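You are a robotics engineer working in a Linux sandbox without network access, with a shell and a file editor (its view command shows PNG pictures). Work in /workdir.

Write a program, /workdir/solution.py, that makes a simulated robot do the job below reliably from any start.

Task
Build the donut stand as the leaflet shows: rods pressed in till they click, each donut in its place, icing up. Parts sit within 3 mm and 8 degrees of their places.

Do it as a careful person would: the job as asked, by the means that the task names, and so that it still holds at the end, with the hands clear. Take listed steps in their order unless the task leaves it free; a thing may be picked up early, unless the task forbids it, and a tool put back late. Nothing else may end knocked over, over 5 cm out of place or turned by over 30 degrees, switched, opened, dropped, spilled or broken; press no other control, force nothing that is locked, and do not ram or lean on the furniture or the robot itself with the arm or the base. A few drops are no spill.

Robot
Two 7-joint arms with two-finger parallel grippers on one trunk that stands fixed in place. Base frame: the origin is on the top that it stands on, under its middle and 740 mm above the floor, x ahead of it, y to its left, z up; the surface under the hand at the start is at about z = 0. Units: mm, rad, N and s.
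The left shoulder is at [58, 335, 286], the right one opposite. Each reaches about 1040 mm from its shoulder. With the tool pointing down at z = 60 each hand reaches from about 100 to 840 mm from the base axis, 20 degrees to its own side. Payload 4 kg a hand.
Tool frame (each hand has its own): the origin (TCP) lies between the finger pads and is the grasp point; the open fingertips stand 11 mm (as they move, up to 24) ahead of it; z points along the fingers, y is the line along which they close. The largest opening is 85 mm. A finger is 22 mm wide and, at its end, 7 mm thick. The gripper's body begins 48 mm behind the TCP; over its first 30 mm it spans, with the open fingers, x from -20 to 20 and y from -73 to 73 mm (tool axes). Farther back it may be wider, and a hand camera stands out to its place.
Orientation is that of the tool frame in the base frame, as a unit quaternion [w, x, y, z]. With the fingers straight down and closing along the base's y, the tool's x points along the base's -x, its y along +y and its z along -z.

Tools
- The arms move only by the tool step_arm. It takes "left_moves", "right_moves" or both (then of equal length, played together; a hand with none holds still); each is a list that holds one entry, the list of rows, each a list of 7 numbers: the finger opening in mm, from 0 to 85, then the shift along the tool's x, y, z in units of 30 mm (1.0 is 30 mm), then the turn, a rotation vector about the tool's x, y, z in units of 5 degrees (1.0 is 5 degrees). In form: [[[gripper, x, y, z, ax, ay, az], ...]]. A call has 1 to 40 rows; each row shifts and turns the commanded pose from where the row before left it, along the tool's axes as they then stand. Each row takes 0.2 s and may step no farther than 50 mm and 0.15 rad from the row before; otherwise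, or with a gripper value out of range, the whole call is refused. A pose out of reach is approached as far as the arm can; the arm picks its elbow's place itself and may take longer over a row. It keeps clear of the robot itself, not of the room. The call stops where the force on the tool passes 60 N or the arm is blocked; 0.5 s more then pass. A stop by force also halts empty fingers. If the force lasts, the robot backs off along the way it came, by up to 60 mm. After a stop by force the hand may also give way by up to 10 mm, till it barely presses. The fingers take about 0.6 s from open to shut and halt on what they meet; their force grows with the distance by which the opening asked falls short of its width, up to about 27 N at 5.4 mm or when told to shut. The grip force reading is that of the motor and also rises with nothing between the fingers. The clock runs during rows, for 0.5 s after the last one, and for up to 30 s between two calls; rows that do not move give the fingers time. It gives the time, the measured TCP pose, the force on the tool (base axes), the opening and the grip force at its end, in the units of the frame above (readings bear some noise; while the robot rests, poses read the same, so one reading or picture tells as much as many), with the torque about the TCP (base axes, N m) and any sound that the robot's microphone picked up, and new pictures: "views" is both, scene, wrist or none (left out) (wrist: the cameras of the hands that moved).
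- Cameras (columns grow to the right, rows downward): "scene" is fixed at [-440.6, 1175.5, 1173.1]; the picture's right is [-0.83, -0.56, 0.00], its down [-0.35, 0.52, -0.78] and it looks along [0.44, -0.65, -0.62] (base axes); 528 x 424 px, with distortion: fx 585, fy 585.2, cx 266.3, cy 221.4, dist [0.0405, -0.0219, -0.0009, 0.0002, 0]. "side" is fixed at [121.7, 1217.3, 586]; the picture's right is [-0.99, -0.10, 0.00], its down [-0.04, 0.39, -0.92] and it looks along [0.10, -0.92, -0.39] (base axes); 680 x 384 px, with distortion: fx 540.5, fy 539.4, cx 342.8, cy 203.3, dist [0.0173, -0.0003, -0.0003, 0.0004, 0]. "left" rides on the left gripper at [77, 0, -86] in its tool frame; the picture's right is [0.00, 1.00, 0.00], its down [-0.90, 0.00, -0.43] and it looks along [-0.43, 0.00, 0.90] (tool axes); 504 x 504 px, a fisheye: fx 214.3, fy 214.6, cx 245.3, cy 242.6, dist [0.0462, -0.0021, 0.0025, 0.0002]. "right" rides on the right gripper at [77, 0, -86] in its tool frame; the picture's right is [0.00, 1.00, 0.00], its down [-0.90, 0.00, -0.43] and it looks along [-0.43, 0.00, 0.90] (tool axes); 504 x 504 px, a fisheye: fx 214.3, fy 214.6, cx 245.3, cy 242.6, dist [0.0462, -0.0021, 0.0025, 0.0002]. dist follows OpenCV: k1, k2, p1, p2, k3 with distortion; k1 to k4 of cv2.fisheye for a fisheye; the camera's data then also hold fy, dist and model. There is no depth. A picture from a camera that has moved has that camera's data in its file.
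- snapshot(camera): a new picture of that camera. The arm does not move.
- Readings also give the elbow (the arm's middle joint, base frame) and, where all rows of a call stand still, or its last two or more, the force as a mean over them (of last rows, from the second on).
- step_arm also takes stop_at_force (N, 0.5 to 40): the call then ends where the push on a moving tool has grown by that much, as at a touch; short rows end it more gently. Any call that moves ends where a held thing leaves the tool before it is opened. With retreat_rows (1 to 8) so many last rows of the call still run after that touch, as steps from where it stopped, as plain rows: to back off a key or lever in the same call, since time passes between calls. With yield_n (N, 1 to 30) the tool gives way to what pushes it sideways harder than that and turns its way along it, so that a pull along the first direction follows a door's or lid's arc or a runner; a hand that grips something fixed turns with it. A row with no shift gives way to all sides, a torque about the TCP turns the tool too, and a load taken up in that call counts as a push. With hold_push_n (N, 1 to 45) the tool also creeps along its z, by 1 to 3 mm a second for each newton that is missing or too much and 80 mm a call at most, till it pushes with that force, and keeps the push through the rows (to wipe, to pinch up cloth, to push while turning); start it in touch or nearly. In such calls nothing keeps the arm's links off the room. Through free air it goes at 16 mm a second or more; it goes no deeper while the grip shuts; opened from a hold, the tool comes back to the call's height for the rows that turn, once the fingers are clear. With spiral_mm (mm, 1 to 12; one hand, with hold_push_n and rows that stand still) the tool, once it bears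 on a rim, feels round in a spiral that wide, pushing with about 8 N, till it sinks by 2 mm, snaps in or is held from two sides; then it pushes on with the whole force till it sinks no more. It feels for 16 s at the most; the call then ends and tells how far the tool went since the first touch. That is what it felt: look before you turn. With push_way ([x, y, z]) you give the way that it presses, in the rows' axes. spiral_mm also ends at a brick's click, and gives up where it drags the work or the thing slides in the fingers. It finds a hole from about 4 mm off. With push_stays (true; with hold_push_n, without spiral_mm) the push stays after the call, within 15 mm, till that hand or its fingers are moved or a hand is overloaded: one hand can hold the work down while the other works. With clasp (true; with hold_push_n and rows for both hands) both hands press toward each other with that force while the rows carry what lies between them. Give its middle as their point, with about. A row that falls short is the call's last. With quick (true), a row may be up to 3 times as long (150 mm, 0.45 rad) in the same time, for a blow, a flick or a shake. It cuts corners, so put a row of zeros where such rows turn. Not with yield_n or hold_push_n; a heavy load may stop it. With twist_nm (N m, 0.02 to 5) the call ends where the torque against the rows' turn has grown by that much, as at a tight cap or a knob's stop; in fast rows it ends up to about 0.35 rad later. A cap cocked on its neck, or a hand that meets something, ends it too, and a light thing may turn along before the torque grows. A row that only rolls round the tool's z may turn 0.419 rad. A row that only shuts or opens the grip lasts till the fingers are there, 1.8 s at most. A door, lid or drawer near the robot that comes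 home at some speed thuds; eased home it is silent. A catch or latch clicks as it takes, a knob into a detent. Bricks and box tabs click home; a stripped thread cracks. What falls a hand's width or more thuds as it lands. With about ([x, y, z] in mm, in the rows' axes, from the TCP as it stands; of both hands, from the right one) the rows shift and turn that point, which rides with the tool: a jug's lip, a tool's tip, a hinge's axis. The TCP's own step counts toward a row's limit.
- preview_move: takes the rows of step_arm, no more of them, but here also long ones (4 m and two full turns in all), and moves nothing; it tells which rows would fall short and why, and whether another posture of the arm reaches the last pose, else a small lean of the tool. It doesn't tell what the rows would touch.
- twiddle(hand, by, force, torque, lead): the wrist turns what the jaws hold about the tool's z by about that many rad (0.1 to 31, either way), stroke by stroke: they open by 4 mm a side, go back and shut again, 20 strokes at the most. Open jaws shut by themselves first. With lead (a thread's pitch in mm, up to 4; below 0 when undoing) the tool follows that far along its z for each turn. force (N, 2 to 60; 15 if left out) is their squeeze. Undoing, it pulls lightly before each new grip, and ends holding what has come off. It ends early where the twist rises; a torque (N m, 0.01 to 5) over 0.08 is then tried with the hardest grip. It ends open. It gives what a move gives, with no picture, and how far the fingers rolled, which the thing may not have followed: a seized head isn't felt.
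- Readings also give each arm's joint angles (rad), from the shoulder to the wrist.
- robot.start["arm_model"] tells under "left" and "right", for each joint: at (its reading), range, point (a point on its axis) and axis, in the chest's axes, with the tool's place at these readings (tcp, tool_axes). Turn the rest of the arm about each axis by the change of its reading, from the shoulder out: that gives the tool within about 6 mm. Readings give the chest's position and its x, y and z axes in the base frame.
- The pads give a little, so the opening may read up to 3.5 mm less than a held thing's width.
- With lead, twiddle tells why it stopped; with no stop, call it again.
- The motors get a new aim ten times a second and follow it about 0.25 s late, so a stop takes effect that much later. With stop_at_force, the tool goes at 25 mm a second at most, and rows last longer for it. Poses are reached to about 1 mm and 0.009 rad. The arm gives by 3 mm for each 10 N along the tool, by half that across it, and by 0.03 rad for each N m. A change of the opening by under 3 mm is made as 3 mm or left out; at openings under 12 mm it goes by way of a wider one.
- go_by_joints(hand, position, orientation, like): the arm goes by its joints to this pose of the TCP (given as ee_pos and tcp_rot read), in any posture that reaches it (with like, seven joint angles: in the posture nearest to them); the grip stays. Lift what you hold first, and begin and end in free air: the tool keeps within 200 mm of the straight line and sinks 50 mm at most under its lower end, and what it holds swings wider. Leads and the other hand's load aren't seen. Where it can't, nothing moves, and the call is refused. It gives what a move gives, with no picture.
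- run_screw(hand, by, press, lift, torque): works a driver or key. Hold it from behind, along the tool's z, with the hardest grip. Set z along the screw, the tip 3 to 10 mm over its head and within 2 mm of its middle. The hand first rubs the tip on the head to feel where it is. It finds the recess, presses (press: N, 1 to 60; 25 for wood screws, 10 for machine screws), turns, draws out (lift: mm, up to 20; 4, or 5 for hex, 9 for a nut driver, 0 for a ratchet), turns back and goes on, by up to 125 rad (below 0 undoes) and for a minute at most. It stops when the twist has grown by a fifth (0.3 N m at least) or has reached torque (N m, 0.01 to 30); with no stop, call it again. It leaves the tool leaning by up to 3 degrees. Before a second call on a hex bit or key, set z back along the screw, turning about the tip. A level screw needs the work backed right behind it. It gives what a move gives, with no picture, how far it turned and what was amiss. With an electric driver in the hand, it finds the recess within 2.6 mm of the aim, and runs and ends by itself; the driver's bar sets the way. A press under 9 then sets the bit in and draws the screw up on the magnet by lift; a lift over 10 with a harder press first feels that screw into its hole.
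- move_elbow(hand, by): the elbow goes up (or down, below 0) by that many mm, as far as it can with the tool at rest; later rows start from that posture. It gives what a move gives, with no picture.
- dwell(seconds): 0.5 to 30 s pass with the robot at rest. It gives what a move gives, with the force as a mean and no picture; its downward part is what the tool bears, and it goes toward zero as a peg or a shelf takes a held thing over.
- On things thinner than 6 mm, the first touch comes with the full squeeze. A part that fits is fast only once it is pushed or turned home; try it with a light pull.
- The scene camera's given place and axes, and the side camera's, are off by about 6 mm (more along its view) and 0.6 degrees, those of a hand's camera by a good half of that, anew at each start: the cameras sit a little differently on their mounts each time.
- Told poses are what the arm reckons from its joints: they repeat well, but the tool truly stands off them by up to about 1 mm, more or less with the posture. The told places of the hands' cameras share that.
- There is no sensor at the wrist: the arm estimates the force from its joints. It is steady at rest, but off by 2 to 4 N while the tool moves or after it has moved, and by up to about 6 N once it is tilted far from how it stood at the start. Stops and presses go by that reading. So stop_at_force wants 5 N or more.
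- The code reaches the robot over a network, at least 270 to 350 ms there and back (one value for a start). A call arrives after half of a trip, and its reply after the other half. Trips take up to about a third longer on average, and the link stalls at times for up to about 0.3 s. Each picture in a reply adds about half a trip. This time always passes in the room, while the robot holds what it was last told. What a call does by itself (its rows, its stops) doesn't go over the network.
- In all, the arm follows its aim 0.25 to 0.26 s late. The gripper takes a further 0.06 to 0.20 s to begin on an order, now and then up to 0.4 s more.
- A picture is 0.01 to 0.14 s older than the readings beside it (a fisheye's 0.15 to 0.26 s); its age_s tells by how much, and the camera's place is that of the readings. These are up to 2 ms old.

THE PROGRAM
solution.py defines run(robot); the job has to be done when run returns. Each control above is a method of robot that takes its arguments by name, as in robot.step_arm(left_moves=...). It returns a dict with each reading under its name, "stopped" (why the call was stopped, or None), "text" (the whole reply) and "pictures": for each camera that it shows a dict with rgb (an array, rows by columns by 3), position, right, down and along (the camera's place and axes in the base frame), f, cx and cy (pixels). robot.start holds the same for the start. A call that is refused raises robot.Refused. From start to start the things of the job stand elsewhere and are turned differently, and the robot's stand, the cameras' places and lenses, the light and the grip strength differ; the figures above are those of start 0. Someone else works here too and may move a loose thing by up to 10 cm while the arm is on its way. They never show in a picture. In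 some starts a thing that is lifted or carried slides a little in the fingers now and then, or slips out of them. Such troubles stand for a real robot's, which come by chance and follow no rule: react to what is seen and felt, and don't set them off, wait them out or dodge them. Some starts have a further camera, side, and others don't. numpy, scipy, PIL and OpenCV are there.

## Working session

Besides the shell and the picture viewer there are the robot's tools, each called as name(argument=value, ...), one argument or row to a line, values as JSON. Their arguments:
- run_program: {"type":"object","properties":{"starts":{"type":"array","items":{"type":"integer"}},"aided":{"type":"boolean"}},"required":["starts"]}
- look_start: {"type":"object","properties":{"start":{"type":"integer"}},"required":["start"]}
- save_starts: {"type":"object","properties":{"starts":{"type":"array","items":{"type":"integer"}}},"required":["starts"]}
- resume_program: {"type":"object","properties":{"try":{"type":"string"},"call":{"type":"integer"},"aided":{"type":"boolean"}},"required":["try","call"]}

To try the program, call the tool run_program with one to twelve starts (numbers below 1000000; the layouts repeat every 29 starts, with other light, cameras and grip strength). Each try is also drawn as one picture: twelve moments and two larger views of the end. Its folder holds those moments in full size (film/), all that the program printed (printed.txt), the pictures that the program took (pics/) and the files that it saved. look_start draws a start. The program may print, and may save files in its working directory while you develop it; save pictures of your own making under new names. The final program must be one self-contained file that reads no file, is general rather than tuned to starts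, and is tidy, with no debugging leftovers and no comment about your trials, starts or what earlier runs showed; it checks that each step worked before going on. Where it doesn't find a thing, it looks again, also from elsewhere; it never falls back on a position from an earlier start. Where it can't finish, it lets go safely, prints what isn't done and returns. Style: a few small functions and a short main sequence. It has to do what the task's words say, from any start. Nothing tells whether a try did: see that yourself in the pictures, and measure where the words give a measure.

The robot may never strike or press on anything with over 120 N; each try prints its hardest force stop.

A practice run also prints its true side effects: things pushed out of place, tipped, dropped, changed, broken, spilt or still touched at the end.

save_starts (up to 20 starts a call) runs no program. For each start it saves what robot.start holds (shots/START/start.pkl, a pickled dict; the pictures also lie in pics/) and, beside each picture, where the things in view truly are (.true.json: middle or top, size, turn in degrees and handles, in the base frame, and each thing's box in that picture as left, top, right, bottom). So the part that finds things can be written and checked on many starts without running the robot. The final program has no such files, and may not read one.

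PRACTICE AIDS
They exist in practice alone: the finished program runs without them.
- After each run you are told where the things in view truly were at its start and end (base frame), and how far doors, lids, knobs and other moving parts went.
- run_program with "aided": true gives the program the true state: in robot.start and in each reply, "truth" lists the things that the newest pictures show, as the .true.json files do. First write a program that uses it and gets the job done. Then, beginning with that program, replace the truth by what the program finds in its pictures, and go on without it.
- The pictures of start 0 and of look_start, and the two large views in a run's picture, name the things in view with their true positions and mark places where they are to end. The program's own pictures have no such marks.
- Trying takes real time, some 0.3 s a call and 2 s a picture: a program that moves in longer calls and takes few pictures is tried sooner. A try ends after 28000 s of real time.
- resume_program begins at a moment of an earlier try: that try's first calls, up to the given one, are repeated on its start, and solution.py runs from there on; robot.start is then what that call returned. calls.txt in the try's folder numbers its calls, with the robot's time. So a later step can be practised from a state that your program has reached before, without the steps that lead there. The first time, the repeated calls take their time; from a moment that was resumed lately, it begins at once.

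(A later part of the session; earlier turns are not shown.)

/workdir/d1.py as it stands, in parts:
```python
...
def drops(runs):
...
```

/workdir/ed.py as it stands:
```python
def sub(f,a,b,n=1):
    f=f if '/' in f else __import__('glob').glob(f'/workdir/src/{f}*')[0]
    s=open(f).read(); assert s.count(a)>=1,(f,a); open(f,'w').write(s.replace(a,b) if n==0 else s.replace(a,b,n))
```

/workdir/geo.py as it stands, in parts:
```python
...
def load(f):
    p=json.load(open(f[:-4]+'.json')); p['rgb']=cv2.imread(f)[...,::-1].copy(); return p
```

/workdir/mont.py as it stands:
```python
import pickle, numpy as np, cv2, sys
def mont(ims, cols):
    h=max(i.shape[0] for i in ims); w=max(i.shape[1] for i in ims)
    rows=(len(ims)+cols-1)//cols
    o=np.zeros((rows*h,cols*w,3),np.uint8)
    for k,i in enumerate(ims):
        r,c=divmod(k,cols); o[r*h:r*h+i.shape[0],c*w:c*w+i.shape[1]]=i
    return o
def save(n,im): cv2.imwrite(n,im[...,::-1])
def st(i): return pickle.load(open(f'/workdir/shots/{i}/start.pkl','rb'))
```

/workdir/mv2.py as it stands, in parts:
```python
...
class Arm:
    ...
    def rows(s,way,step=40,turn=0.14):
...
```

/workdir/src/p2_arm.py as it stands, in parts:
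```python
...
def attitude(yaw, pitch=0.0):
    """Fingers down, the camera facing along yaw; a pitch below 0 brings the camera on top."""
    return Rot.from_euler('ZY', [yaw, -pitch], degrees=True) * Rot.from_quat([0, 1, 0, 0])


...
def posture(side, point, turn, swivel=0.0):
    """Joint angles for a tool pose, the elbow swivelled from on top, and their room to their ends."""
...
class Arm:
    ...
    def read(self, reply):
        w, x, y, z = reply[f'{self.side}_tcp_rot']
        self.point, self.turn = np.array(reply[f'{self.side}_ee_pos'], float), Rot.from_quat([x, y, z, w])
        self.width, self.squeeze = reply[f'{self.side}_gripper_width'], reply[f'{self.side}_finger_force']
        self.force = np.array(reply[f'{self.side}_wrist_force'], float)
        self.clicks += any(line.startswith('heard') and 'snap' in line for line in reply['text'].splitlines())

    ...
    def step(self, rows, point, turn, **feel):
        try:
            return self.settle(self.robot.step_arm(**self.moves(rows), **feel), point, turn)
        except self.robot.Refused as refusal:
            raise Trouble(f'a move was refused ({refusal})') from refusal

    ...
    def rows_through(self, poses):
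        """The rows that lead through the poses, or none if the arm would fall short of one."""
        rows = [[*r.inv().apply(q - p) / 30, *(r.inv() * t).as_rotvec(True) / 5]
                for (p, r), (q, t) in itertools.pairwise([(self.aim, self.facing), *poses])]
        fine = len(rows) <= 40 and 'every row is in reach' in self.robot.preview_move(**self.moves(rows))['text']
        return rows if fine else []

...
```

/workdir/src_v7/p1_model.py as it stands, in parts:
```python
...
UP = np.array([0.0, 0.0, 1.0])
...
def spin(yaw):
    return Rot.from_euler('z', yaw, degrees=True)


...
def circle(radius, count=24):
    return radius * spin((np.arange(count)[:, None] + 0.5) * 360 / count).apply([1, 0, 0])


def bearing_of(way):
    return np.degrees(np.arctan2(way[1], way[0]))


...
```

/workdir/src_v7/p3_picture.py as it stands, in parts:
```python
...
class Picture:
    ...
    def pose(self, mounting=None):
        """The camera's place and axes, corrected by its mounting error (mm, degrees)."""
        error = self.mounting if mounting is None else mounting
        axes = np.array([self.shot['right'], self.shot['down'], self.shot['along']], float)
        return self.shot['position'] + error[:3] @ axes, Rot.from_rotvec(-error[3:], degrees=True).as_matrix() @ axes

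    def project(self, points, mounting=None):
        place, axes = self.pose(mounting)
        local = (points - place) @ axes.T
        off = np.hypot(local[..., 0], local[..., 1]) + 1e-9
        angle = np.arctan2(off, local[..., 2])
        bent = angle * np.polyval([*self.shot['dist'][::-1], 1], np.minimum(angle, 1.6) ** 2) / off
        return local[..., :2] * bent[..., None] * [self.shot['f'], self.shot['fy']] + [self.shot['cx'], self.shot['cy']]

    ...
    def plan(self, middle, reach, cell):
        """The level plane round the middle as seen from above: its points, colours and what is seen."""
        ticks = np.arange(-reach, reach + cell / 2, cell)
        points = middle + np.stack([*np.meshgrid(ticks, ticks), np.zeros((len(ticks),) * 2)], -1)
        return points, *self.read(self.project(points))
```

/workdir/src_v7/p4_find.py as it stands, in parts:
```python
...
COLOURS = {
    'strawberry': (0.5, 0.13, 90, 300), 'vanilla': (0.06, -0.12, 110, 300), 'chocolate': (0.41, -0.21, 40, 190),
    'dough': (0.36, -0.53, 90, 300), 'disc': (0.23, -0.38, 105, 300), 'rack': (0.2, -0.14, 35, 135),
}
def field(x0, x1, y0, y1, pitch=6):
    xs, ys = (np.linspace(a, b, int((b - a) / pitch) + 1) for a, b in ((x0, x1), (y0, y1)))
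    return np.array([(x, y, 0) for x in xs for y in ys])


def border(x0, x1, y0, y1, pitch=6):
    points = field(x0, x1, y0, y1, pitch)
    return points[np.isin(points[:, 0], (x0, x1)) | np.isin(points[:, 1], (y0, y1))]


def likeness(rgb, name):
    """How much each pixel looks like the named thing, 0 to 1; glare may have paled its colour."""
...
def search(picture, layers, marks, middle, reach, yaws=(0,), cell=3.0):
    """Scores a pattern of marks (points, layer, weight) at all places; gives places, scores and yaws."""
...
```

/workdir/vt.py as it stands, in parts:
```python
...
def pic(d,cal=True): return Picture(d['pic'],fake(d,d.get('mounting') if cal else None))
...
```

```bash
cd /workdir; grep -h "out of reach, appr" runs/03[0-9]*/log.txt runs/04*/log.txt | sed 's/.*w [0-9.]* [0-9.]* //' | cut -c1-200 | head -30; python3 - <<'E'
import pickle
s=pickle.load(open('shots/0/start.pkl','rb'))
for side in ('left','right'):
    print([j['range'] for j in s['arm_model'][side]['joints']] if 'joints' in s['arm_model'][side] else s['arm_model'][side].keys())
E
python3 - <<'E'
import glob,re,numpy as np
# joint margins at low poses
for d in sorted(glob.glob('runs/046*')+glob.glob('runs/038*')):
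    L=open(d+'/log.txt').read().split('\n'); out=[]; step=''; seen=set(); ref=0
    for l in L:
        if 'STEP' in l: step=l.split('STEP')[1].strip()
        if 'REFUSED' in l: ref+=1
        m=re.search(r' w [\d.]+ [\d.]+ ((?:-?[\d.]+ ){7})e(\d+)',l)
        if m:
            q=np.array(m.group(1).split(),float)
            for k in (0,2,4,6):
                if abs(q[k])>=3.0 and (step,k) not in seen: seen.add((step,k)); out.append(f'{step[:8]}:j{k+1}')
    print(d[5:],ref,out)
E
```

```text
3.1 -0.4 1.6 2.3 0.5 0.9 1.9 e677 left hand out of reach, approached as far as the arm can: row 1 (row 1: joint 1 at its end (1 is at the shoulder); short by 4.0 mm and 0.0 rad)
2.3 0.8 1.6 2.3 -1.0 0.8 -3.0 e564 left hand out of reach, approached as far as the arm can: row 4 (row 4: the arm would meet the robot's body; short by 11.0 mm and 0.0 rad)
-1.1 -0.7 -2.0 1.8 -0.7 1.1 -3.1 e594 right hand out of reach, approached as far as the arm can: row 1 (row 1: the arm would meet the robot's body; short by 8.0 mm and 0.0 rad)
-1.1 -0.7 -2.0 1.8 -0.7 1.2 -3.1 e595 right hand out of reach, approached as far as the arm can: row 1 (row 1: the arm would meet the robot's body; short by 21.0 mm and 0.0 rad)
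-1.1 -0.7 -2.0 1.8 -0.7 1.2 -3.1 e595 right hand out of reach, approached as far as the arm can: row 2 (row 2: the arm would meet the robot's body; short by 26.0 mm and 0.0 rad)
3.1 -0.4 1.6 2.3 0.5 0.9 1.9 e679 left hand out of reach, approached as far as the arm can: row 1 (row 1: joint 1 at its end (1 is at the shoulder); short by 23.0 mm and 0.0 rad)
dict_keys(['at', 'range', 'point', 'axis', 'slides', 'tcp', 'tool_axes'])
dict_keys(['at', 'range', 'point', 'axis', 'slides', 'tcp', 'tool_axes'])
038_start12 6 [':j1', '6 strawb:j7', '11 choco:j7', '12 choco:j7']
038_start20 4 ['5 disc r:j7', '6 strawb:j7']
038_start21 3 ['12 choco:j7', '13 vanil:j7']
038_start22 8 ['4 disc m:j1']
038_start23 5 ['9 vanill:j7', '10 straw:j7', '11 choco:j7', '13 vanil:j7', '14 straw:j7']
038_start24 6 ['13 vanil:j7', '14 straw:j7', '15 rose :j7']
038_start25 5 []
038_start26 7 ['3 disc l:j1', '4 disc m:j1', '5 disc r:j3', '15 rose :j1']
038_start27 5 ['6 strawb:j7', '7 chocol:j7', '9 vanill:j7', '10 straw:j7', '13 vanil:j7', '14 straw:j7', '18 sign :j7']
038_start8 2 []
046_start100 3 []
046_start101 3 ['3 disc l:j7', '4 disc m:j7']
046_start102 6 ['4 disc m:j7', '5 disc r:j7', '6 strawb:j7']
046_start103 2 ['3 disc l:j1', '4 disc m:j1', '5 disc r:j7', '6 strawb:j7']
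046_start104 1 []
046_start105 7 ['5 disc r:j7', '6 strawb:j7', '12 choco:j7', '13 vanil:j7', '14 straw:j7']
046_start22 1 ['0 medium:j7']
046_start23 7 ['9 vanill:j7', '10 straw:j7', '11 choco:j7', '12 choco:j7', '13 vanil:j7', '14 straw:j7']
046_start26 6 ['3 disc l:j1', '4 disc m:j1', '5 disc r:j3', '15 rose :j1']
046_start8 5 ['12 choco:j7']
```

```bash
cd /workdir; python3 - <<'E'
import pickle,numpy as np
s=pickle.load(open('shots/0/start.pkl','rb'))
print(s['arm_model']['right']['range'])
src=''.join(open(f'src/{n}').read() for n in ['p1_model.py','p2_arm.py'])
exec(src)
for yaw in (20,40,60):
  for sw in (0,0.45,-0.45): print(yaw,sw,np.round(posture('right',np.array([159.9,84.2,302.7]),attitude(yaw),sw)[0],1))
E
grep -n "take medium" -A4 runs/046_start22/log.txt | cut -c1-150; python3 - <<'E'
import glob,re,numpy as np
for d in sorted(glob.glob('/workdir/runs/046*')):
    L=open(d+'/log.txt').read().split('\n')
    for i,l in enumerate(L):
        if 'REFUSED' in l:
            f=lambda l:(re.search(r' w [\d.]+ [\d.]+ ((?:-?[\d.]+ ){7})e(\d+)',l) or [0,''])[1]
            before=[f(x) for x in L[i-4:i] if f(x)][-1:]
            after=[f(x) for x in L[i+1:i+6] if f(x)][:1]
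            print(d[-8:],l.split('go_by_joints')[1][:28],before,after)
E
```

```text
[[-3.05433, 3.05433], [-2.19911, 2.19911], [-3.05433, 3.05433], [0.03491, 2.53073], [-3.05433, 3.05433], [-2.04204, 2.04204], [-3.05433, 3.05433]]
20 0 [ 1.3  0.3 -0.   1.5  0.   1.3  2.2]
20 0.45 [ 0.7  0.4 -1.   1.5  0.4  1.4  1.8]
20 -0.45 [ 2.   0.4  1.   1.5 -0.4  1.4  2.5]
40 0 [ 1.3  0.3 -0.   1.5  0.   1.3  2.5]
40 0.45 [ 0.7  0.4 -1.   1.5  0.4  1.4  2.2]
40 -0.45 [ 2.   0.4  1.   1.5 -0.4  1.4  2.9]
60 0 [ 1.3  0.3 -0.   1.5  0.   1.3  2.9]
60 0.45 [ 0.7  0.4 -1.   1.5  0.4  1.4  2.5]
60 -0.45 [ 2.   0.4  1.   1.5 -0.4  1.4 -3.1]
72:#65 t194 take medium rod right 0 8 320 0.69
73-#66 t199  . step r 270.9 -59.1 249.9 F -0.1 0.6 -1.9 w 38.40 0.00 0.4 0.1 -0.0 2.1 -0.7 0.9 1.8 e706 
74-#67 t205  . go_b r 351.8 -261.6 303.3 F 0.8 0.7 0.4 w 38.40 0.10 -1.6 -0.3 -1.5 1.9 -0.3 1.3 0.8 e689 
75-#68 t205  . preview every row is in reach
76-#69 t207  . step r 352.0 -261.4 253.4 F -0.1 0.9 0.2 w 38.40 0.00 -1.7 -0.3 -1.6 2.0 -0.3 1.2 0.8 e684 
start100  it found no way there; noth ['0.8 0.5 1.0 1.9 0.1 1.4 -2.3 '] ['0.1 0.1 0.0 1.5 0.0 1.5 -0.1 ']
start100  it found no way there; noth ['0.9 0.8 -0.0 1.1 -0.6 1.1 1.4 '] ['2.5 0.9 1.8 2.1 -0.4 0.9 -0.8 ']
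start100  it found no way there; noth ['0.9 -0.4 1.4 2.2 -0.1 1.4 2.2 '] ['1.2 0.5 1.1 1.7 -0.8 1.8 2.6 ']
start101  it found no way there; noth ['-0.9 -0.3 -1.5 2.0 -0.3 1.2 0.5 '] ['-0.5 0.5 -1.0 1.9 -0.1 1.2 1.8 ']
start101  it found no way there; noth ['1.2 0.6 0.8 1.7 -0.0 1.6 -2.5 '] ['1.5 0.7 1.3 1.8 -0.7 1.9 -3.1 ']
start101  it found no way there; noth ['1.0 0.4 1.1 1.9 -0.0 1.4 -2.3 '] ['0.2 0.1 0.0 1.5 0.0 1.5 -0.1 ']
start102  it found no way there; noth ['-0.9 0.4 0.0 1.4 -0.0 1.4 -1.6 '] ['1.3 0.8 2.1 1.9 -0.7 1.7 -2.4 ']
start102  it found no way there; noth ['-1.0 0.5 0.1 1.2 -0.0 1.5 -0.4 '] ['-0.7 0.0 -0.6 1.8 0.0 1.4 1.7 ']
start102  it found no way there; noth ['-0.6 0.3 0.1 1.8 0.5 1.2 -2.0 '] ['0.5 0.8 1.5 1.8 -0.7 1.9 -3.1 ']
start102  it found no way there; noth ['-0.2 0.6 0.8 1.5 0.1 1.5 -2.2 '] ['0.0 0.9 1.5 1.7 -0.8 2.0 -3.1 ']
start102  it found no way there; noth ['1.8 0.5 0.3 1.7 0.5 1.2 -2.1 '] ['0.4 1.1 -1.3 1.0 0.5 1.2 1.0 ']
start102  it found no way there; noth ['1.2 0.4 0.0 1.8 0.8 0.9 -1.7 '] ['0.5 1.1 -1.3 1.0 0.6 1.2 0.9 ']
start103  it found no way there; noth ['1.5 0.5 0.9 1.8 0.1 1.4 -2.3 '] ['3.1 -1.3 1.3 1.4 0.7 1.8 1.3 ']
start103  it found no way there; noth ['0.8 0.5 0.9 1.8 0.0 1.5 -2.4 '] ['1.7 0.9 1.3 1.5 -0.8 2.1 -3.1 ']
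start104  it found no way there; noth ['1.5 0.5 0.7 1.7 -1.1 1.1 1.8 '] ['0.1 0.1 -0.0 1.5 0.0 1.5 -0.1 ']
start105  it found no way there; noth ['0.9 0.2 -0.1 1.8 0.0 1.1 2.1 '] ['1.3 0.2 0.0 1.8 -0.0 1.1 -2.3 ']
start105  it found no way there; noth ['-0.5 0.4 -1.1 1.7 0.4 1.3 2.2 '] ['0.1 0.1 -1.0 1.9 0.1 1.2 1.2 ']
start105  it found no way there; noth ['-0.4 0.6 -0.9 1.6 0.1 1.5 2.3 '] ['-1.1 -0.7 -2.1 1.6 -0.1 1.4 -1.8 ']
start105  it found no way there; noth ['0.8 0.5 0.8 1.7 0.0 1.5 -2.4 '] ['1.4 0.8 1.4 1.8 -0.7 1.9 -3.1 ']
start105  it found no way there; noth ['0.8 0.7 -0.7 1.5 1.1 0.8 -1.2 '] ['-0.1 1.3 -1.9 1.7 0.6 1.6 1.2 ']
start105  it found no way there; noth ['0.6 0.4 1.1 2.0 -0.0 1.5 -2.6 '] ['1.4 0.6 1.4 2.0 -0.7 1.8 -3.1 ']
start105  it found no way there; noth ['0.8 0.5 0.9 1.8 0.2 1.3 -2.1 '] ['1.5 0.8 1.3 1.6 -0.8 2.0 -3.1 ']
_start22  it found no way there; noth ['-1.6 -0.2 -1.5 1.8 -0.3 1.3 0.7 '] ['-1.0 -0.7 -1.5 1.5 -0.7 1.6 -3.0 ']
_start23  it found no way there; noth ['1.8 -0.3 1.5 1.8 0.3 1.4 1.3 '] ['1.9 0.4 1.0 1.4 -0.4 1.5 -0.3 ']
_start23  it found no way there; noth ['0.9 0.5 0.9 1.8 -0.0 1.5 -2.4 '] ['0.2 0.1 0.0 1.5 -0.0 1.5 -0.1 ']
_start23  it found no way there; noth ['0.7 0.5 0.8 1.7 0.0 1.5 -2.3 '] ['1.7 0.7 1.2 1.7 -0.6 1.8 -3.1 ']
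_start23  it found no way there; noth ['1.3 0.4 1.2 2.1 0.2 1.3 -2.2 '] ['1.4 0.6 1.2 1.8 -0.6 1.8 -3.0 ']
_start23  it found no way there; noth ['0.4 0.4 1.1 2.0 0.0 1.5 -2.4 '] ['1.7 0.7 1.2 1.7 -0.6 1.8 -3.1 ']
_start23  it found no way there; noth ['0.6 0.5 0.8 1.7 0.1 1.4 -2.2 '] ['1.5 0.7 1.5 1.9 -0.7 1.9 -3.1 ']
_start23  it found no way there; noth ['1.3 0.7 -0.0 1.0 0.0 1.4 0.5 '] ['1.1 0.0 0.5 2.0 -0.0 1.1 -1.3 ']
_start26  it found no way there; noth ['-0.9 -0.3 -1.5 2.0 -0.3 1.2 0.6 '] ['-0.5 0.5 -1.0 1.8 -0.1 1.2 1.9 ']
_start26  it found no way there; noth ['1.7 -0.3 1.5 1.8 0.3 1.4 1.4 '] ['1.4 0.3 0.4 1.5 -0.1 1.4 -1.5 ']
_start26  it found no way there; noth ['0.9 0.5 0.9 1.8 0.0 1.5 -2.4 '] ['3.0 -1.3 1.2 1.5 0.8 1.6 1.1 ']
_start26  it found no way there; noth ['1.0 0.5 1.0 1.8 -0.1 1.5 -2.4 '] ['0.2 0.1 0.1 1.5 -0.0 1.5 -0.1 ']
_start26  it found no way there; noth ['-0.5 0.6 -0.8 1.7 -0.1 1.4 2.2 '] ['-1.2 -0.6 -2.6 1.4 0.3 1.4 -2.1 ']
_start26  it found no way there; noth ['0.5 0.4 1.0 1.9 -0.1 1.5 -2.6 '] ['0.2 0.1 0.1 1.5 -0.0 1.5 -0.1 ']
6_start8  it found no way there; noth ['-1.5 -0.3 -1.5 1.8 -0.3 1.4 -1.9 '] ['-1.9 -0.7 -2.6 1.0 -0.3 1.6 0.7 ']
6_start8  it found no way there; noth ['1.6 0.5 0.9 1.8 0.0 1.5 -2.4 '] ['0.5 1.0 -0.9 1.0 0.1 1.4 1.6 ']
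6_start8  it found no way there; noth ['0.9 0.8 -0.0 1.0 -0.6 1.3 1.6 '] ['1.9 0.8 1.2 1.6 -0.1 1.3 -1.7 ']
6_start8  it found no way there; noth ['1.9 0.3 1.4 2.2 0.2 1.3 -2.3 '] ['0.2 0.1 0.0 1.5 -0.0 1.5 -0.1 ']
6_start8  it found no way there; noth ['0.4 0.4 1.0 1.9 0.0 1.5 -2.4 '] ['0.9 0.7 1.3 1.8 -0.7 1.9 -3.1 ']
```

```bash
cd /workdir; python3 - <<'E'
from ed import sub
sub('p2','''        for yaw in (short, short - np.copysign(360, short)):
            lean = ((spin(yaw) * self.facing).inv() * turn).as_rotvec(degrees=True)
            count = int(max(np.linalg.norm(point - self.aim) / 45, (abs(yaw) + np.linalg.norm(lean)) / 8)) + 1
            poses = [(self.aim + s * (point - self.aim), spin(s * yaw) * self.facing * Rot.from_rotvec(s * lean, True))
                     for s in np.linspace(0, 1, count + 1)[1:]]
            if rows := self.rows_through(poses + [(p, turn) for p in onward]):
                return not self.step(rows[:count], point, turn)
        return False
''','''        paths = [self.path(point, turn, yaw) for yaw in (short, short - np.copysign(360, short))]
        for poses in sorted(paths, key=lambda poses: max(abs(posture(self.side, *pose)[0][6]) for pose in poses)):
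            if rows := self.rows_through(poses + [(p, turn) for p in onward]):
                return not self.step(rows[:len(poses)], point, turn)
        return False
''')
sub('p2','''    def glide(self, point, turn, onward=()):
        """Goes straight through free air, turning whichever way round keeps the onward points in reach too."""
''','''    def path(self, point, turn, yaw):
        """Poses a row apart on the straight way to a pose, the hand turning about the vertical by yaw."""
        lean = ((spin(yaw) * self.facing).inv() * turn).as_rotvec(degrees=True)
        count = int(max(np.linalg.norm(point - self.aim) / 45, np.hypot(yaw, np.linalg.norm(lean)) / 8.2)) + 1
        return [(self.aim + s * (point - self.aim), spin(s * yaw) * self.facing * Rot.from_rotvec(s * lean, True))
                for s in np.linspace(0, 1, count + 1)[1:]]

    def glide(self, point, turn, onward=()):
        """Goes straight through free air, turning the way round that winds the wrist least if the arm can."""
''')
E
cat exp_drop.py; cat d1.py; cat vt.py; ls runs | grep 039; ls v | tail -20
```

```text
def _exp(robot):
    b=Bench(robot); survey(b); rng=np.random.default_rng(int(abs(b.base[0]*1000)))
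    for name in ('rose','horseshoe','trophy','sign'):
        _S['step']=(name,'drop'); note('STEP',0,name)
        try:
            g=b.in_rack(name); g.foot=g.foot+[0,0,0]; g2=Part(name,g.foot+[0,11,0],g.yaw)
            take(b,g2); arm=b.load.arm
            s=rng.uniform(0.3,0.75); spot=np.array([*(arm.aim[:2]*(1-s)+s*b.base[:2]+rng.uniform(-30,30,2)),arm.aim[2]])
            try: arm.move(spot)
            except Trouble as t: note('TROUBLE',t)
            where=arm.point.copy(); arm.grip(arm.width+8); b.load=None; arm.rise()
            k0=len(_DATA); pictures=next(look_over(b))
            T=[t for d in _DATA[k0:] for t in d['truth'] or [] if name in t['name']]
            mid=np.array([*(T[-1]['centre'][:2] if T else where[:2]),14.0]); note('fell',where,T[-1:] and str(T[-1]))
            two_views(b,mid,np.array([0,1.0,0]))
        except Trouble as t: note('TROUBLE',t); free_hand(b)
    for a in b.arms.values(): a.park()
_run=_exp
import sys,re
from vt import *
from PIL import Image
def drops(runs):
    for f in sorted(sum((glob.glob(f'/workdir/runs/{r}*/log.txt') for r in runs),[])):
        D=pickle.load(open(f.replace('log.txt','data.pkl'),'rb')); L=open(f).read().split('\n')
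        for i,l in enumerate(L):
            if ' fell ' in l:
                n=int(l.split()[0][1:]); hi=[d for d in D if d['n']<=n][-3:]; name=hi[0]['step'][0]
                near=[d for d in D if d['n']>n and d['step'][0]==name][:2]
                T=[t for d in hi+near for t in d['truth'] or [] if name in t['name']]
                where=np.array([float(x) for x in re.findall(r'-?\d+\.\d+',l)[:3]])
                yield f.split('/')[3],name,hi,near,T[-1] if T else None,where
if __name__=='__main__':
    ims=[]
    for run,name,hi,near,T,where in drops(sys.argv[1:]):
        print(run,name,len(near),T and (T['centre'],T['yaw'],T['tilt']))
        mid=np.array([*(T['centre'][:2] if T else where[:2]),14.0])
        for d in (near or hi)[:2]:
            _,rgb,_=pic(d).plan(mid,70,1.0); ims.append((255*(np.clip(rgb,0,255)/255)**0.8).astype(np.uint8)[::-1])
    Image.fromarray(mont(ims,8)).save('v/a.png')
import glob,pickle,types,time
for _f in sorted(glob.glob('/workdir/src/p[1-5]_*.py')): exec(open(_f).read())
from mont import mont,save,st
def fake(d,mounting=None):
    return types.SimpleNamespace(mounting=np.zeros(6) if mounting is None else mounting,width=d['width'],point=d['point'],turn=Rot.from_quat(d['turn']),side=d['side'])
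def sets(pat='runs/01[01]_start*/data.pkl'):
    for f in sorted(glob.glob(pat)):
        D=pickle.load(open(f,'rb')); T={}
        for d in D:
            for t in d['truth'] or []: T[(t['name'],tuple(t['centre']))]=t
        yield f.split('/')[1],D,list(T.values())
def startsets():
    import lay
    for i in range(29):
        s=st(i); D=[]
        for side in SIGN:
            w,x,y,z=s[side+'_tcp_rot']; D.append(dict(tag='start',side=side,pic=s['pictures'][side],point=np.array(s[side+'_ee_pos']),turn=[x,y,z,w],width=85))
        yield i,D,lay.truth(i)

def pic(d,cal=True): return Picture(d['pic'],fake(d,d.get('mounting') if cal else None))
def data(run): return pickle.load(open(glob.glob(f'/workdir/runs/{run}*/data.pkl')[0],'rb'))
039_start1
039_start2
039_start3
039_start4
039_start5
039_start6
a.png
b.png
l1.png
l2.png
l3.png
mount.pkl
o1.txt
o2.txt
pa.txt
pb.txt
s0.png
t0.png
t10.png
t20.png
w0.png
w12.png
w18.png
w24.png
w6.png
```

```bash
cd /workdir; python3 - <<'E'
from ed import sub
sub('p2','np.hypot(yaw, np.linalg.norm(lean)) / 8.2)','(abs(yaw) + np.linalg.norm(lean)) / 8.4)')
E
python3 d1.py 039; python3 -c "
from PIL import Image; print(Image.open('/workdir/v/a.png').size)"
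```

```text
039_start1 rose 2 ([257.0, -300.0, 31.0], -84.0, 0)
039_start1 horseshoe 2 ([264.0, -200.0, 56.0], -85.0, 0)
039_start1 trophy 2 ([246.0, -259.0, 31.0], -87.0, 0)
039_start1 sign 2 None
039_start2 rose 2 ([238.0, -138.0, 31.0], -74.0, 0)
039_start2 horseshoe 2 ([179.0, -130.0, 32.0], -81.0, 0)
039_start2 trophy 2 ([252.0, -4.0, 34.0], -21.0, 93)
039_start2 sign 2 None
039_start3 rose 2 ([186.0, -493.0, 8.0], -144.0, 101)
039_start3 horseshoe 2 ([203.0, -381.0, 21.0], 119.0, 70)
039_start3 trophy 2 ([232.0, -501.0, 39.0], -76.0, 49)
039_start3 sign 2 None
039_start4 rose 2 ([289.0, -604.0, 14.0], 109.0, 86)
039_start4 horseshoe 2 ([294.0, -668.0, 10.0], -126.0, 95)
039_start4 trophy 2 ([207.0, -713.0, 51.0], -118.0, 0)
039_start4 sign 2 None
039_start5 rose 2 ([265.0, -554.0, 16.0], -140.0, 81)
039_start5 horseshoe 2 ([219.0, -465.0, 56.0], -98.0, 0)
039_start5 trophy 2 ([228.0, -515.0, 55.0], -99.0, 0)
039_start5 sign 2 None
039_start6 rose 2 ([202.0, -52.0, 55.0], -85.0, 0)
039_start6 horseshoe 2 ([195.0, -113.0, 56.0], -84.0, 0)
039_start6 trophy 2 ([141.0, -144.0, 8.0], -92.0, 101)
039_start6 sign 2 None
(1128, 846)
```

View /workdir/v/a.png

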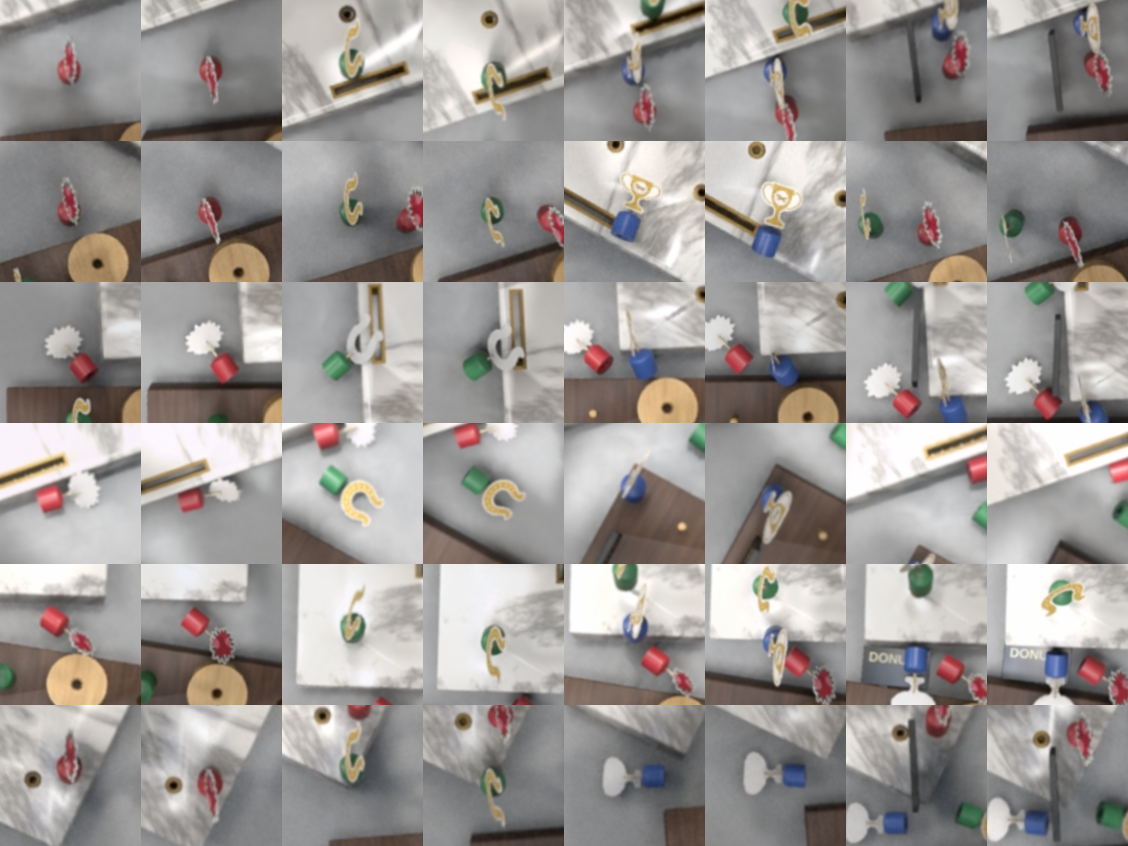

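```bash
cd /workdir; cat > d2.py <<'E'
from d1 import *
ims=[]
for run,name,hi,near,T,where in drops(['039']):
    if T and T['tilt']==0:
        foot=np.array([*T['centre'][:2],T['centre'][2]-31.5]); out=[]
        for d in near:
            p=pic(d); pts=np.vstack([circle(9,12)+foot+z*UP for z in (5,12)])
            rgb,_=p.read(p.project(pts)[None]); l=np.log(rgb[0]+3); c=l[:,::2]-l[:,1:2]
            out.append((np.median(c,0).round(2),np.percentile(rgb[0].max(1),[10,90]).round()))
        print(run,name,out)
    if (run[-1],name) in (('2','trophy'),('4','horseshoe'),('3','rose'),('6','trophy'),('5','sign'),('1','sign'),('1','rose'),('5','rose')):
        mid=np.array([*(T['centre'][:2] if T else where[:2]),14.0 if run[-1]!='2' else 35])
        if name=='sign' and run[-1]=='5': mid[:2]+=[-35,-25]
        _,rgb,_=pic(near[0]).plan(mid,50,0.36); ims.append((255*(np.clip(rgb,0,255)/255)**0.8).astype(np.uint8)[::-1])
Image.fromarray(mont(ims,4)).save('v/a.png')
E
python3 d2.py
```

```text
039_start1 rose [(array([0.6 , 0.03], dtype=float32), array([ 84., 174.])), (array([0.75, 0.04], dtype=float32), array([ 69., 158.]))]
039_start1 horseshoe [(array([-0.04, -0.27], dtype=float32), array([ 72., 167.])), (array([-0.06, -0.27], dtype=float32), array([ 56., 177.]))]
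039_start1 trophy [(array([0.01, 0.13], dtype=float32), array([ 75., 166.])), (array([-0.04,  0.26], dtype=float32), array([ 55., 175.]))]
039_start2 rose [(array([0.67, 0.01], dtype=float32), array([ 77., 143.])), (array([0.66, 0.03], dtype=float32), array([ 66., 162.]))]
039_start2 horseshoe [(array([-0.02, -0.33], dtype=float32), array([ 57., 153.])), (array([-0.17, -0.31], dtype=float32), array([ 55., 149.]))]
039_start4 trophy [(array([-0.15,  0.47], dtype=float32), array([ 68., 168.])), (array([-0.04,  0.16], dtype=float32), array([ 64., 172.]))]
039_start5 horseshoe [(array([-0.3 , -0.32], dtype=float32), array([ 78., 164.])), (array([-0.  , -0.32], dtype=float32), array([100., 163.]))]
039_start5 trophy [(array([-0.12,  0.37], dtype=float32), array([ 81., 201.])), (array([0.  , 0.07], dtype=float32), array([107., 199.]))]
039_start6 rose [(array([0.6 , 0.01], dtype=float32), array([ 70., 145.])), (array([0.64, 0.02], dtype=float32), array([ 78., 139.]))]
039_start6 horseshoe [(array([-0.05, -0.26], dtype=float32), array([ 64., 161.])), (array([-0.22, -0.3 ], dtype=float32), array([ 54., 145.]))]
```

View /workdir/v/a.png

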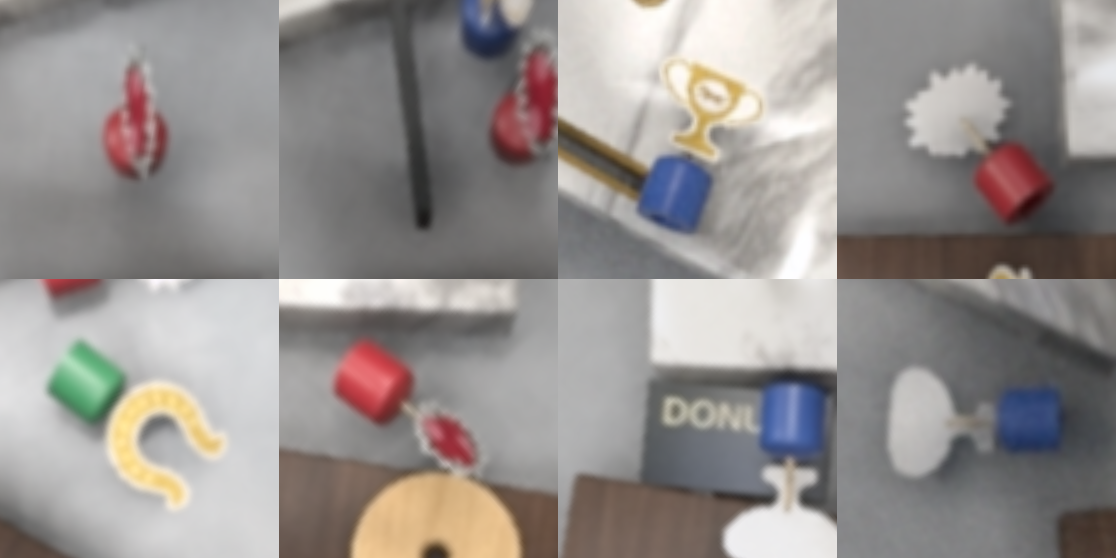

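```bash
cd /workdir; cat > d3.py <<'E'
from d1 import *
for run,name,hi,near,T,where in drops(['039']):
    mid=np.array([*(T['centre'][:2] if T else where[:2]),14.0]); out=[]
    for d in near[:1]:
        _,rgb,seen=pic(d).plan(mid,45,1.0); l=np.log(rgb+3); c=l[...,::2]-l[...,1:2]
        if name=='sign':
            m=(rgb.max(2)<np.median(rgb.max(2))*0.65)&(c[...,0]<0.06)&(abs(c[...,1])<0.2)&seen
        else:
            k=['rose','horseshoe','trophy'].index(name); m=(l[...,k]-np.delete(l,k,2).max(2)>[0.45,0.15,0.2][k])&seen
        m=cv2.erode(m.astype(np.uint8),np.ones((3,3)))>0
        if m.sum(): print(run,name,m.sum(),np.percentile(c[m],[15,50,85],axis=0).T.round(2).tolist(),np.percentile(rgb[m].max(1),[10,50,90]).round(),'bg',np.median(rgb.max(2)).round())
E
python3 d3.py | sort -k2,2
```

```text
039_start1 horseshoe 47 [[-0.49, -0.39, -0.33], [-0.39, -0.32, -0.26]] [ 51. 118. 141.] bg 175.0
039_start2 horseshoe 62 [[-0.73, -0.49, -0.32], [-0.47, -0.35, -0.25]] [ 51.  67. 107.] bg 114.0
039_start3 horseshoe 452 [[-0.73, -0.61, -0.5], [-0.46, -0.4, -0.34]] [ 85. 121. 150.] bg 156.0
039_start4 horseshoe 410 [[-0.74, -0.6, -0.4], [-0.43, -0.37, -0.27]] [113. 160. 202.] bg 199.0
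039_start5 horseshoe 94 [[-0.57, -0.45, -0.33], [-0.41, -0.37, -0.3]] [ 76.  83. 143.] bg 229.0
039_start6 horseshoe 56 [[-0.61, -0.39, -0.3], [-0.42, -0.31, -0.25]] [ 55.  96. 122.] bg 112.0
039_start1 rose 209 [[0.72, 0.88, 1.12], [0.04, 0.08, 0.18]] [113. 146. 170.] bg 139.0
039_start2 rose 256 [[0.75, 0.94, 1.35], [0.03, 0.1, 0.25]] [102. 122. 145.] bg 107.0
039_start3 rose 441 [[0.83, 1.08, 1.32], [0.03, 0.08, 0.13]] [ 64. 124. 150.] bg 111.0
039_start4 rose 450 [[0.67, 0.99, 1.22], [0.04, 0.08, 0.12]] [149. 205. 243.] bg 200.0
039_start5 rose 598 [[0.88, 1.11, 1.31], [0.04, 0.08, 0.14]] [124. 171. 224.] bg 137.0
039_start6 rose 237 [[0.74, 0.91, 1.11], [0.04, 0.09, 0.16]] [106. 123. 146.] bg 145.0
039_start1 sign 346 [[-0.01, -0.0, 0.01], [-0.02, -0.01, -0.0]] [31. 45. 55.] bg 93.0
039_start2 sign 11 [[-0.14, -0.12, -0.11], [-0.1, -0.08, -0.07]] [50. 55. 58.] bg 122.0
039_start3 sign 950 [[-0.01, -0.01, 0.0], [-0.01, -0.0, 0.01]] [63. 72. 88.] bg 152.0
039_start4 sign 884 [[-0.03, -0.01, 0.01], [-0.02, 0.0, 0.02]] [ 83.  96. 109.] bg 191.0
039_start5 sign 1300 [[-0.05, -0.01, 0.02], [-0.02, 0.01, 0.09]] [ 63.  87. 110.] bg 187.0
039_start6 sign 427 [[-0.07, -0.04, -0.01], [-0.03, 0.0, 0.08]] [35. 43. 49.] bg 81.0
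039_start1 trophy 84 [[-0.2, -0.16, -0.12], [0.35, 0.42, 0.47]] [ 72. 113. 140.] bg 122.0
039_start2 trophy 536 [[-0.4, -0.31, -0.21], [0.48, 0.58, 0.63]] [102. 126. 144.] bg 177.0
039_start3 trophy 576 [[-0.44, -0.37, -0.26], [0.51, 0.61, 0.66]] [100. 124. 146.] bg 149.0
039_start4 trophy 281 [[-0.35, -0.26, -0.16], [0.43, 0.54, 0.6]] [ 64. 104. 124.] bg 125.0
039_start5 trophy 138 [[-0.26, -0.17, -0.08], [0.35, 0.46, 0.57]] [ 76.  99. 175.] bg 164.0
039_start6 trophy 469 [[-0.43, -0.34, -0.25], [0.47, 0.59, 0.64]] [ 67.  91. 102.] bg 97.0
```

```bash
cd /workdir; cat > proto.py <<'E'
COLOURS.update({'rose': (0.88, 0.08, 40, 300), 'horseshoe': (-0.48, -0.34, 35, 300), 'trophy': (-0.25, 0.49, 40, 300)})
SLATE = None

def upright(points):
    """Points of the level plane, stood up in the plane of x and z."""
    return points[:, [0, 2, 1]]


def looks(name, rgb, bench_grey):
    """How much colours look like a finial's cap, front and back, or like the sign's plate and letters."""
    bright = rgb[..., 0] / bench_grey
    plain = np.clip(2.5 - 14 * np.ptp(np.log(rgb + 3), axis=-1), 0, 1)
    if name == 'sign':
        return np.clip((0.8 - bright) * 6, 0, 1) * np.clip(2.5 - 16*np.log((rgb[..., 0]+3) / (rgb[..., 1]+3)), 0, 1), np.clip(bright - 0.5, 0, 1)
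    cap = likeness(rgb, name)
    gold = np.clip(5 * np.log((rgb[..., 1] + 3) / (rgb[..., 2] + 3)) - 0.4, 0, 1)*(rgb[..., 0] > rgb[..., 1])
    return cap, cap if name == 'rose' else gold, plain * np.clip((bright - 1) * 4, 0, 1)


def marks_of(name):
    """points about the part's heart, look, weight, the way (along own y) from which they show"""
    if name == 'sign':
        return [(upright(field(-34, 34, -16, -1, 5)), 0, 0.7, 0), (upright(border(-34, 34, -16, 16, 5)), 0, 0.3, 0), (upright(border(-41, 41, -23, 23, 8)), 0, -0.6, 0),
                (upright(field(-24, 24, 4, 10, 3)), 1, 0.4, 0)]
    cap = np.vstack([circle(10, 10) + z * UP for z in (-9, 0, 9)])
    figure = upright(np.vstack([circle(14, 16), circle(9, 6)])) + 35 * UP
    beside = upright(circle(27, 12)) + 35 * UP
    return [(cap, 0, 1, 0), (figure, 1, 0.6, -1), (figure, 2, 0.3, 1), (beside, 2, -0.3, 1), (beside, 1, -0.3, -1)]


def pose_scores(views, name, places, turns):
    total = 0
    for view in views:
        facing = np.sign(((view.pose()[0] - places) * turns.apply([0, 1, 0])).sum(1))
        for points, look, weight, side in marks_of(name):
            rgb, seen = view.read(view.project(places[:, None] + points @ turns.inv().as_matrix()))
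            total = total + weight * (facing * side >= 0) * np.where(seen, looks(name, rgb, view.grey)[look], 0.3).mean(1)
    return total / len(views)


def find_pose(views, name, near, count=3000):
    random = np.random.default_rng(0)
    places, turns = near + random.normal(0, 12, (count, 3)), Rot.random(count, random)
    for spread in (6, 5, 4, 3, 2, 1.5, 1, 0.5, 0):
        scores = pose_scores(views, name, places, turns)
        best = np.argsort(-scores)[np.arange(count) % 60]
        anew = random.random((count, 1)) < spread / 10
        places = places[best] + random.normal(0, spread, (count, 3)) * (np.arange(count) >= 60)[:, None]
        turns = turns[best] * Rot.from_rotvec(random.normal(0, np.where(anew, 2, spread / 20), (count, 3)) * (np.arange(count) >= 60)[:, None])
    return scores.max(), places[0], turns[0]
E
cat > d4.py <<'E'
from d1 import *
exec(open('proto.py').read())
ims=[]
for run,name,hi,near,T,where in drops(sys.argv[1:]):
    mid=np.array([*(T['centre'][:2] if T else where[:2]),20.0]); views=[pic(d) for d in near]
    for v in views: v.grey=np.median(v.plan(mid,200,8)[1][...,0])
    t=time.time(); s,p,R=find_pose(views,name,mid); ax=R.apply(UP); fr=R.apply([0,-1,0])
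    print(run,name,round(s,2),p.round(),'tilt',np.degrees(np.arccos(ax[2])).round(),'yaw',bearing_of(R.apply([1,0,0])).round(),'front z',fr[2].round(1),'|',T and (T['centre'],T['yaw'],T['tilt']),round(time.time()-t,1),[round(v.grey) for v in views])
    for v in views:
        im=(255*(np.clip(v.rgb,0,255)/255)**0.8).astype(np.uint8); c=v.project(p[None])[0]
        M=np.float32([[1.5,0,70-1.5*c[0]],[0,1.5,70-1.5*c[1]]]); im=cv2.warpAffine(im,M,(141,141))
        for pts,look,w,side in marks_of(name)[:2]:
            for q in v.project(p+R.apply(pts)): cv2.circle(im,tuple((M@[*q,1]).round().astype(int).tolist()),0,(0,255,255) if look==0 else (255,0,255),-1)
        if name=='sign': cv2.circle(im,tuple((M@[*v.project(p+R.apply([[0,0,18]]))[0],1]).round().astype(int).tolist()),2,(255,0,0),-1)
        ims.append(im)
Image.fromarray(mont(ims,8)).save('v/a.png')
E
python3 d4.py 039
```

```text
039_start1 rose 0.78 [ 256. -299.   13.] tilt 5.0 yaw -96.0 front z 0.1 | ([257.0, -300.0, 31.0], -84.0, 0) 1.4 [145, 127]
039_start1 horseshoe 0.56 [ 265. -210.   33.] tilt 91.0 yaw -80.0 front z 0.6 | ([264.0, -200.0, 56.0], -85.0, 0) 1.4 [137, 132]
039_start1 trophy 0.52 [ 236. -242.   23.] tilt 94.0 yaw -37.0 front z 0.4 | ([246.0, -259.0, 31.0], -87.0, 0) 1.3 [133, 133]
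039_start1 sign 0.94 [ 216. -258.   30.] tilt 70.0 yaw -78.0 front z 0.2 | None 1.6 [126, 116]
039_start2 rose 0.76 [ 237. -137.   20.] tilt 164.0 yaw -91.0 front z 0.0 | ([238.0, -138.0, 31.0], -74.0, 0) 1.3 [116, 131]
039_start2 horseshoe 0.69 [ 178. -133.    6.] tilt 13.0 yaw 89.0 front z 0.1 | ([179.0, -130.0, 32.0], -81.0, 0) 1.4 [127, 124]
039_start2 trophy 1.2 [244. -25.  36.] tilt 103.0 yaw 2.0 front z 0.5 | ([252.0, -4.0, 34.0], -21.0, 93) 1.4 [153, 148]
039_start2 sign 0.85 [ 177. -136.   11.] tilt 84.0 yaw 0.0 front z -0.1 | None 1.8 [135, 112]
039_start3 rose 1.08 [ 198. -506.   18.] tilt 159.0 yaw 99.0 front z 0.0 | ([186.0, -493.0, 8.0], -144.0, 101) 1.4 [126, 144]
039_start3 horseshoe 1.0 [ 187. -394.   14.] tilt 79.0 yaw 122.0 front z -0.9 | ([203.0, -381.0, 21.0], 119.0, 70) 1.5 [147, 139]
039_start3 trophy 1.27 [ 240. -515.   24.] tilt 111.0 yaw -148.0 front z 0.9 | ([232.0, -501.0, 39.0], -76.0, 49) 1.4 [148, 126]
039_start3 sign 1.1 [ 217. -477.   -5.] tilt 86.0 yaw -86.0 front z 0.2 | None 1.6 [147, 142]
039_start4 rose 1.11 [ 270. -610.   17.] tilt 162.0 yaw 102.0 front z 0.3 | ([289.0, -604.0, 14.0], 109.0, 86) 1.5 [177, 159]
039_start4 horseshoe 1.19 [ 275. -655.   12.] tilt 105.0 yaw -130.0 front z 0.9 | ([294.0, -668.0, 10.0], -126.0, 95) 1.4 [187, 146]
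039_start4 trophy 0.66 [ 205. -708.   12.] tilt 109.0 yaw 119.0 front z 0.2 | ([207.0, -713.0, 51.0], -118.0, 0) 1.4 [169, 145]
039_start4 sign 0.77 [ 215. -615.   18.] tilt 122.0 yaw -163.0 front z -0.8 | None 1.7 [182, 172]
039_start5 rose 1.1 [ 249. -542.   16.] tilt 170.0 yaw -59.0 front z 0.1 | ([265.0, -554.0, 16.0], -140.0, 81) 1.4 [153, 132]
039_start5 horseshoe 0.62 [ 219. -459.   21.] tilt 21.0 yaw 95.0 front z 0.1 | ([219.0, -465.0, 56.0], -98.0, 0) 1.4 [144, 143]
039_start5 trophy 0.46 [ 245. -572.   21.] tilt 37.0 yaw -141.0 front z 0.6 | ([228.0, -515.0, 55.0], -99.0, 0) 1.4 [158, 151]
039_start5 sign 0.96 [ 224. -520.   27.] tilt 86.0 yaw 57.0 front z 0.3 | None 1.5 [139, 158]
039_start6 rose 0.72 [200. -55.  27.] tilt 13.0 yaw -89.0 front z 0.1 | ([202.0, -52.0, 55.0], -85.0, 0) 1.4 [131, 124]
039_start6 horseshoe 0.65 [ 195. -118.   24.] tilt 11.0 yaw 90.0 front z 0.1 | ([195.0, -113.0, 56.0], -84.0, 0) 1.4 [132, 112]
039_start6 trophy 1.07 [ 161. -145.   12.] tilt 98.0 yaw -93.0 front z -1.0 | ([141.0, -144.0, 8.0], -92.0, 101) 1.4 [111, 100]
039_start6 sign 0.96 [175. -82.  23.] tilt 104.0 yaw 88.0 front z 0.1 | None 1.5 [119, 127]
```

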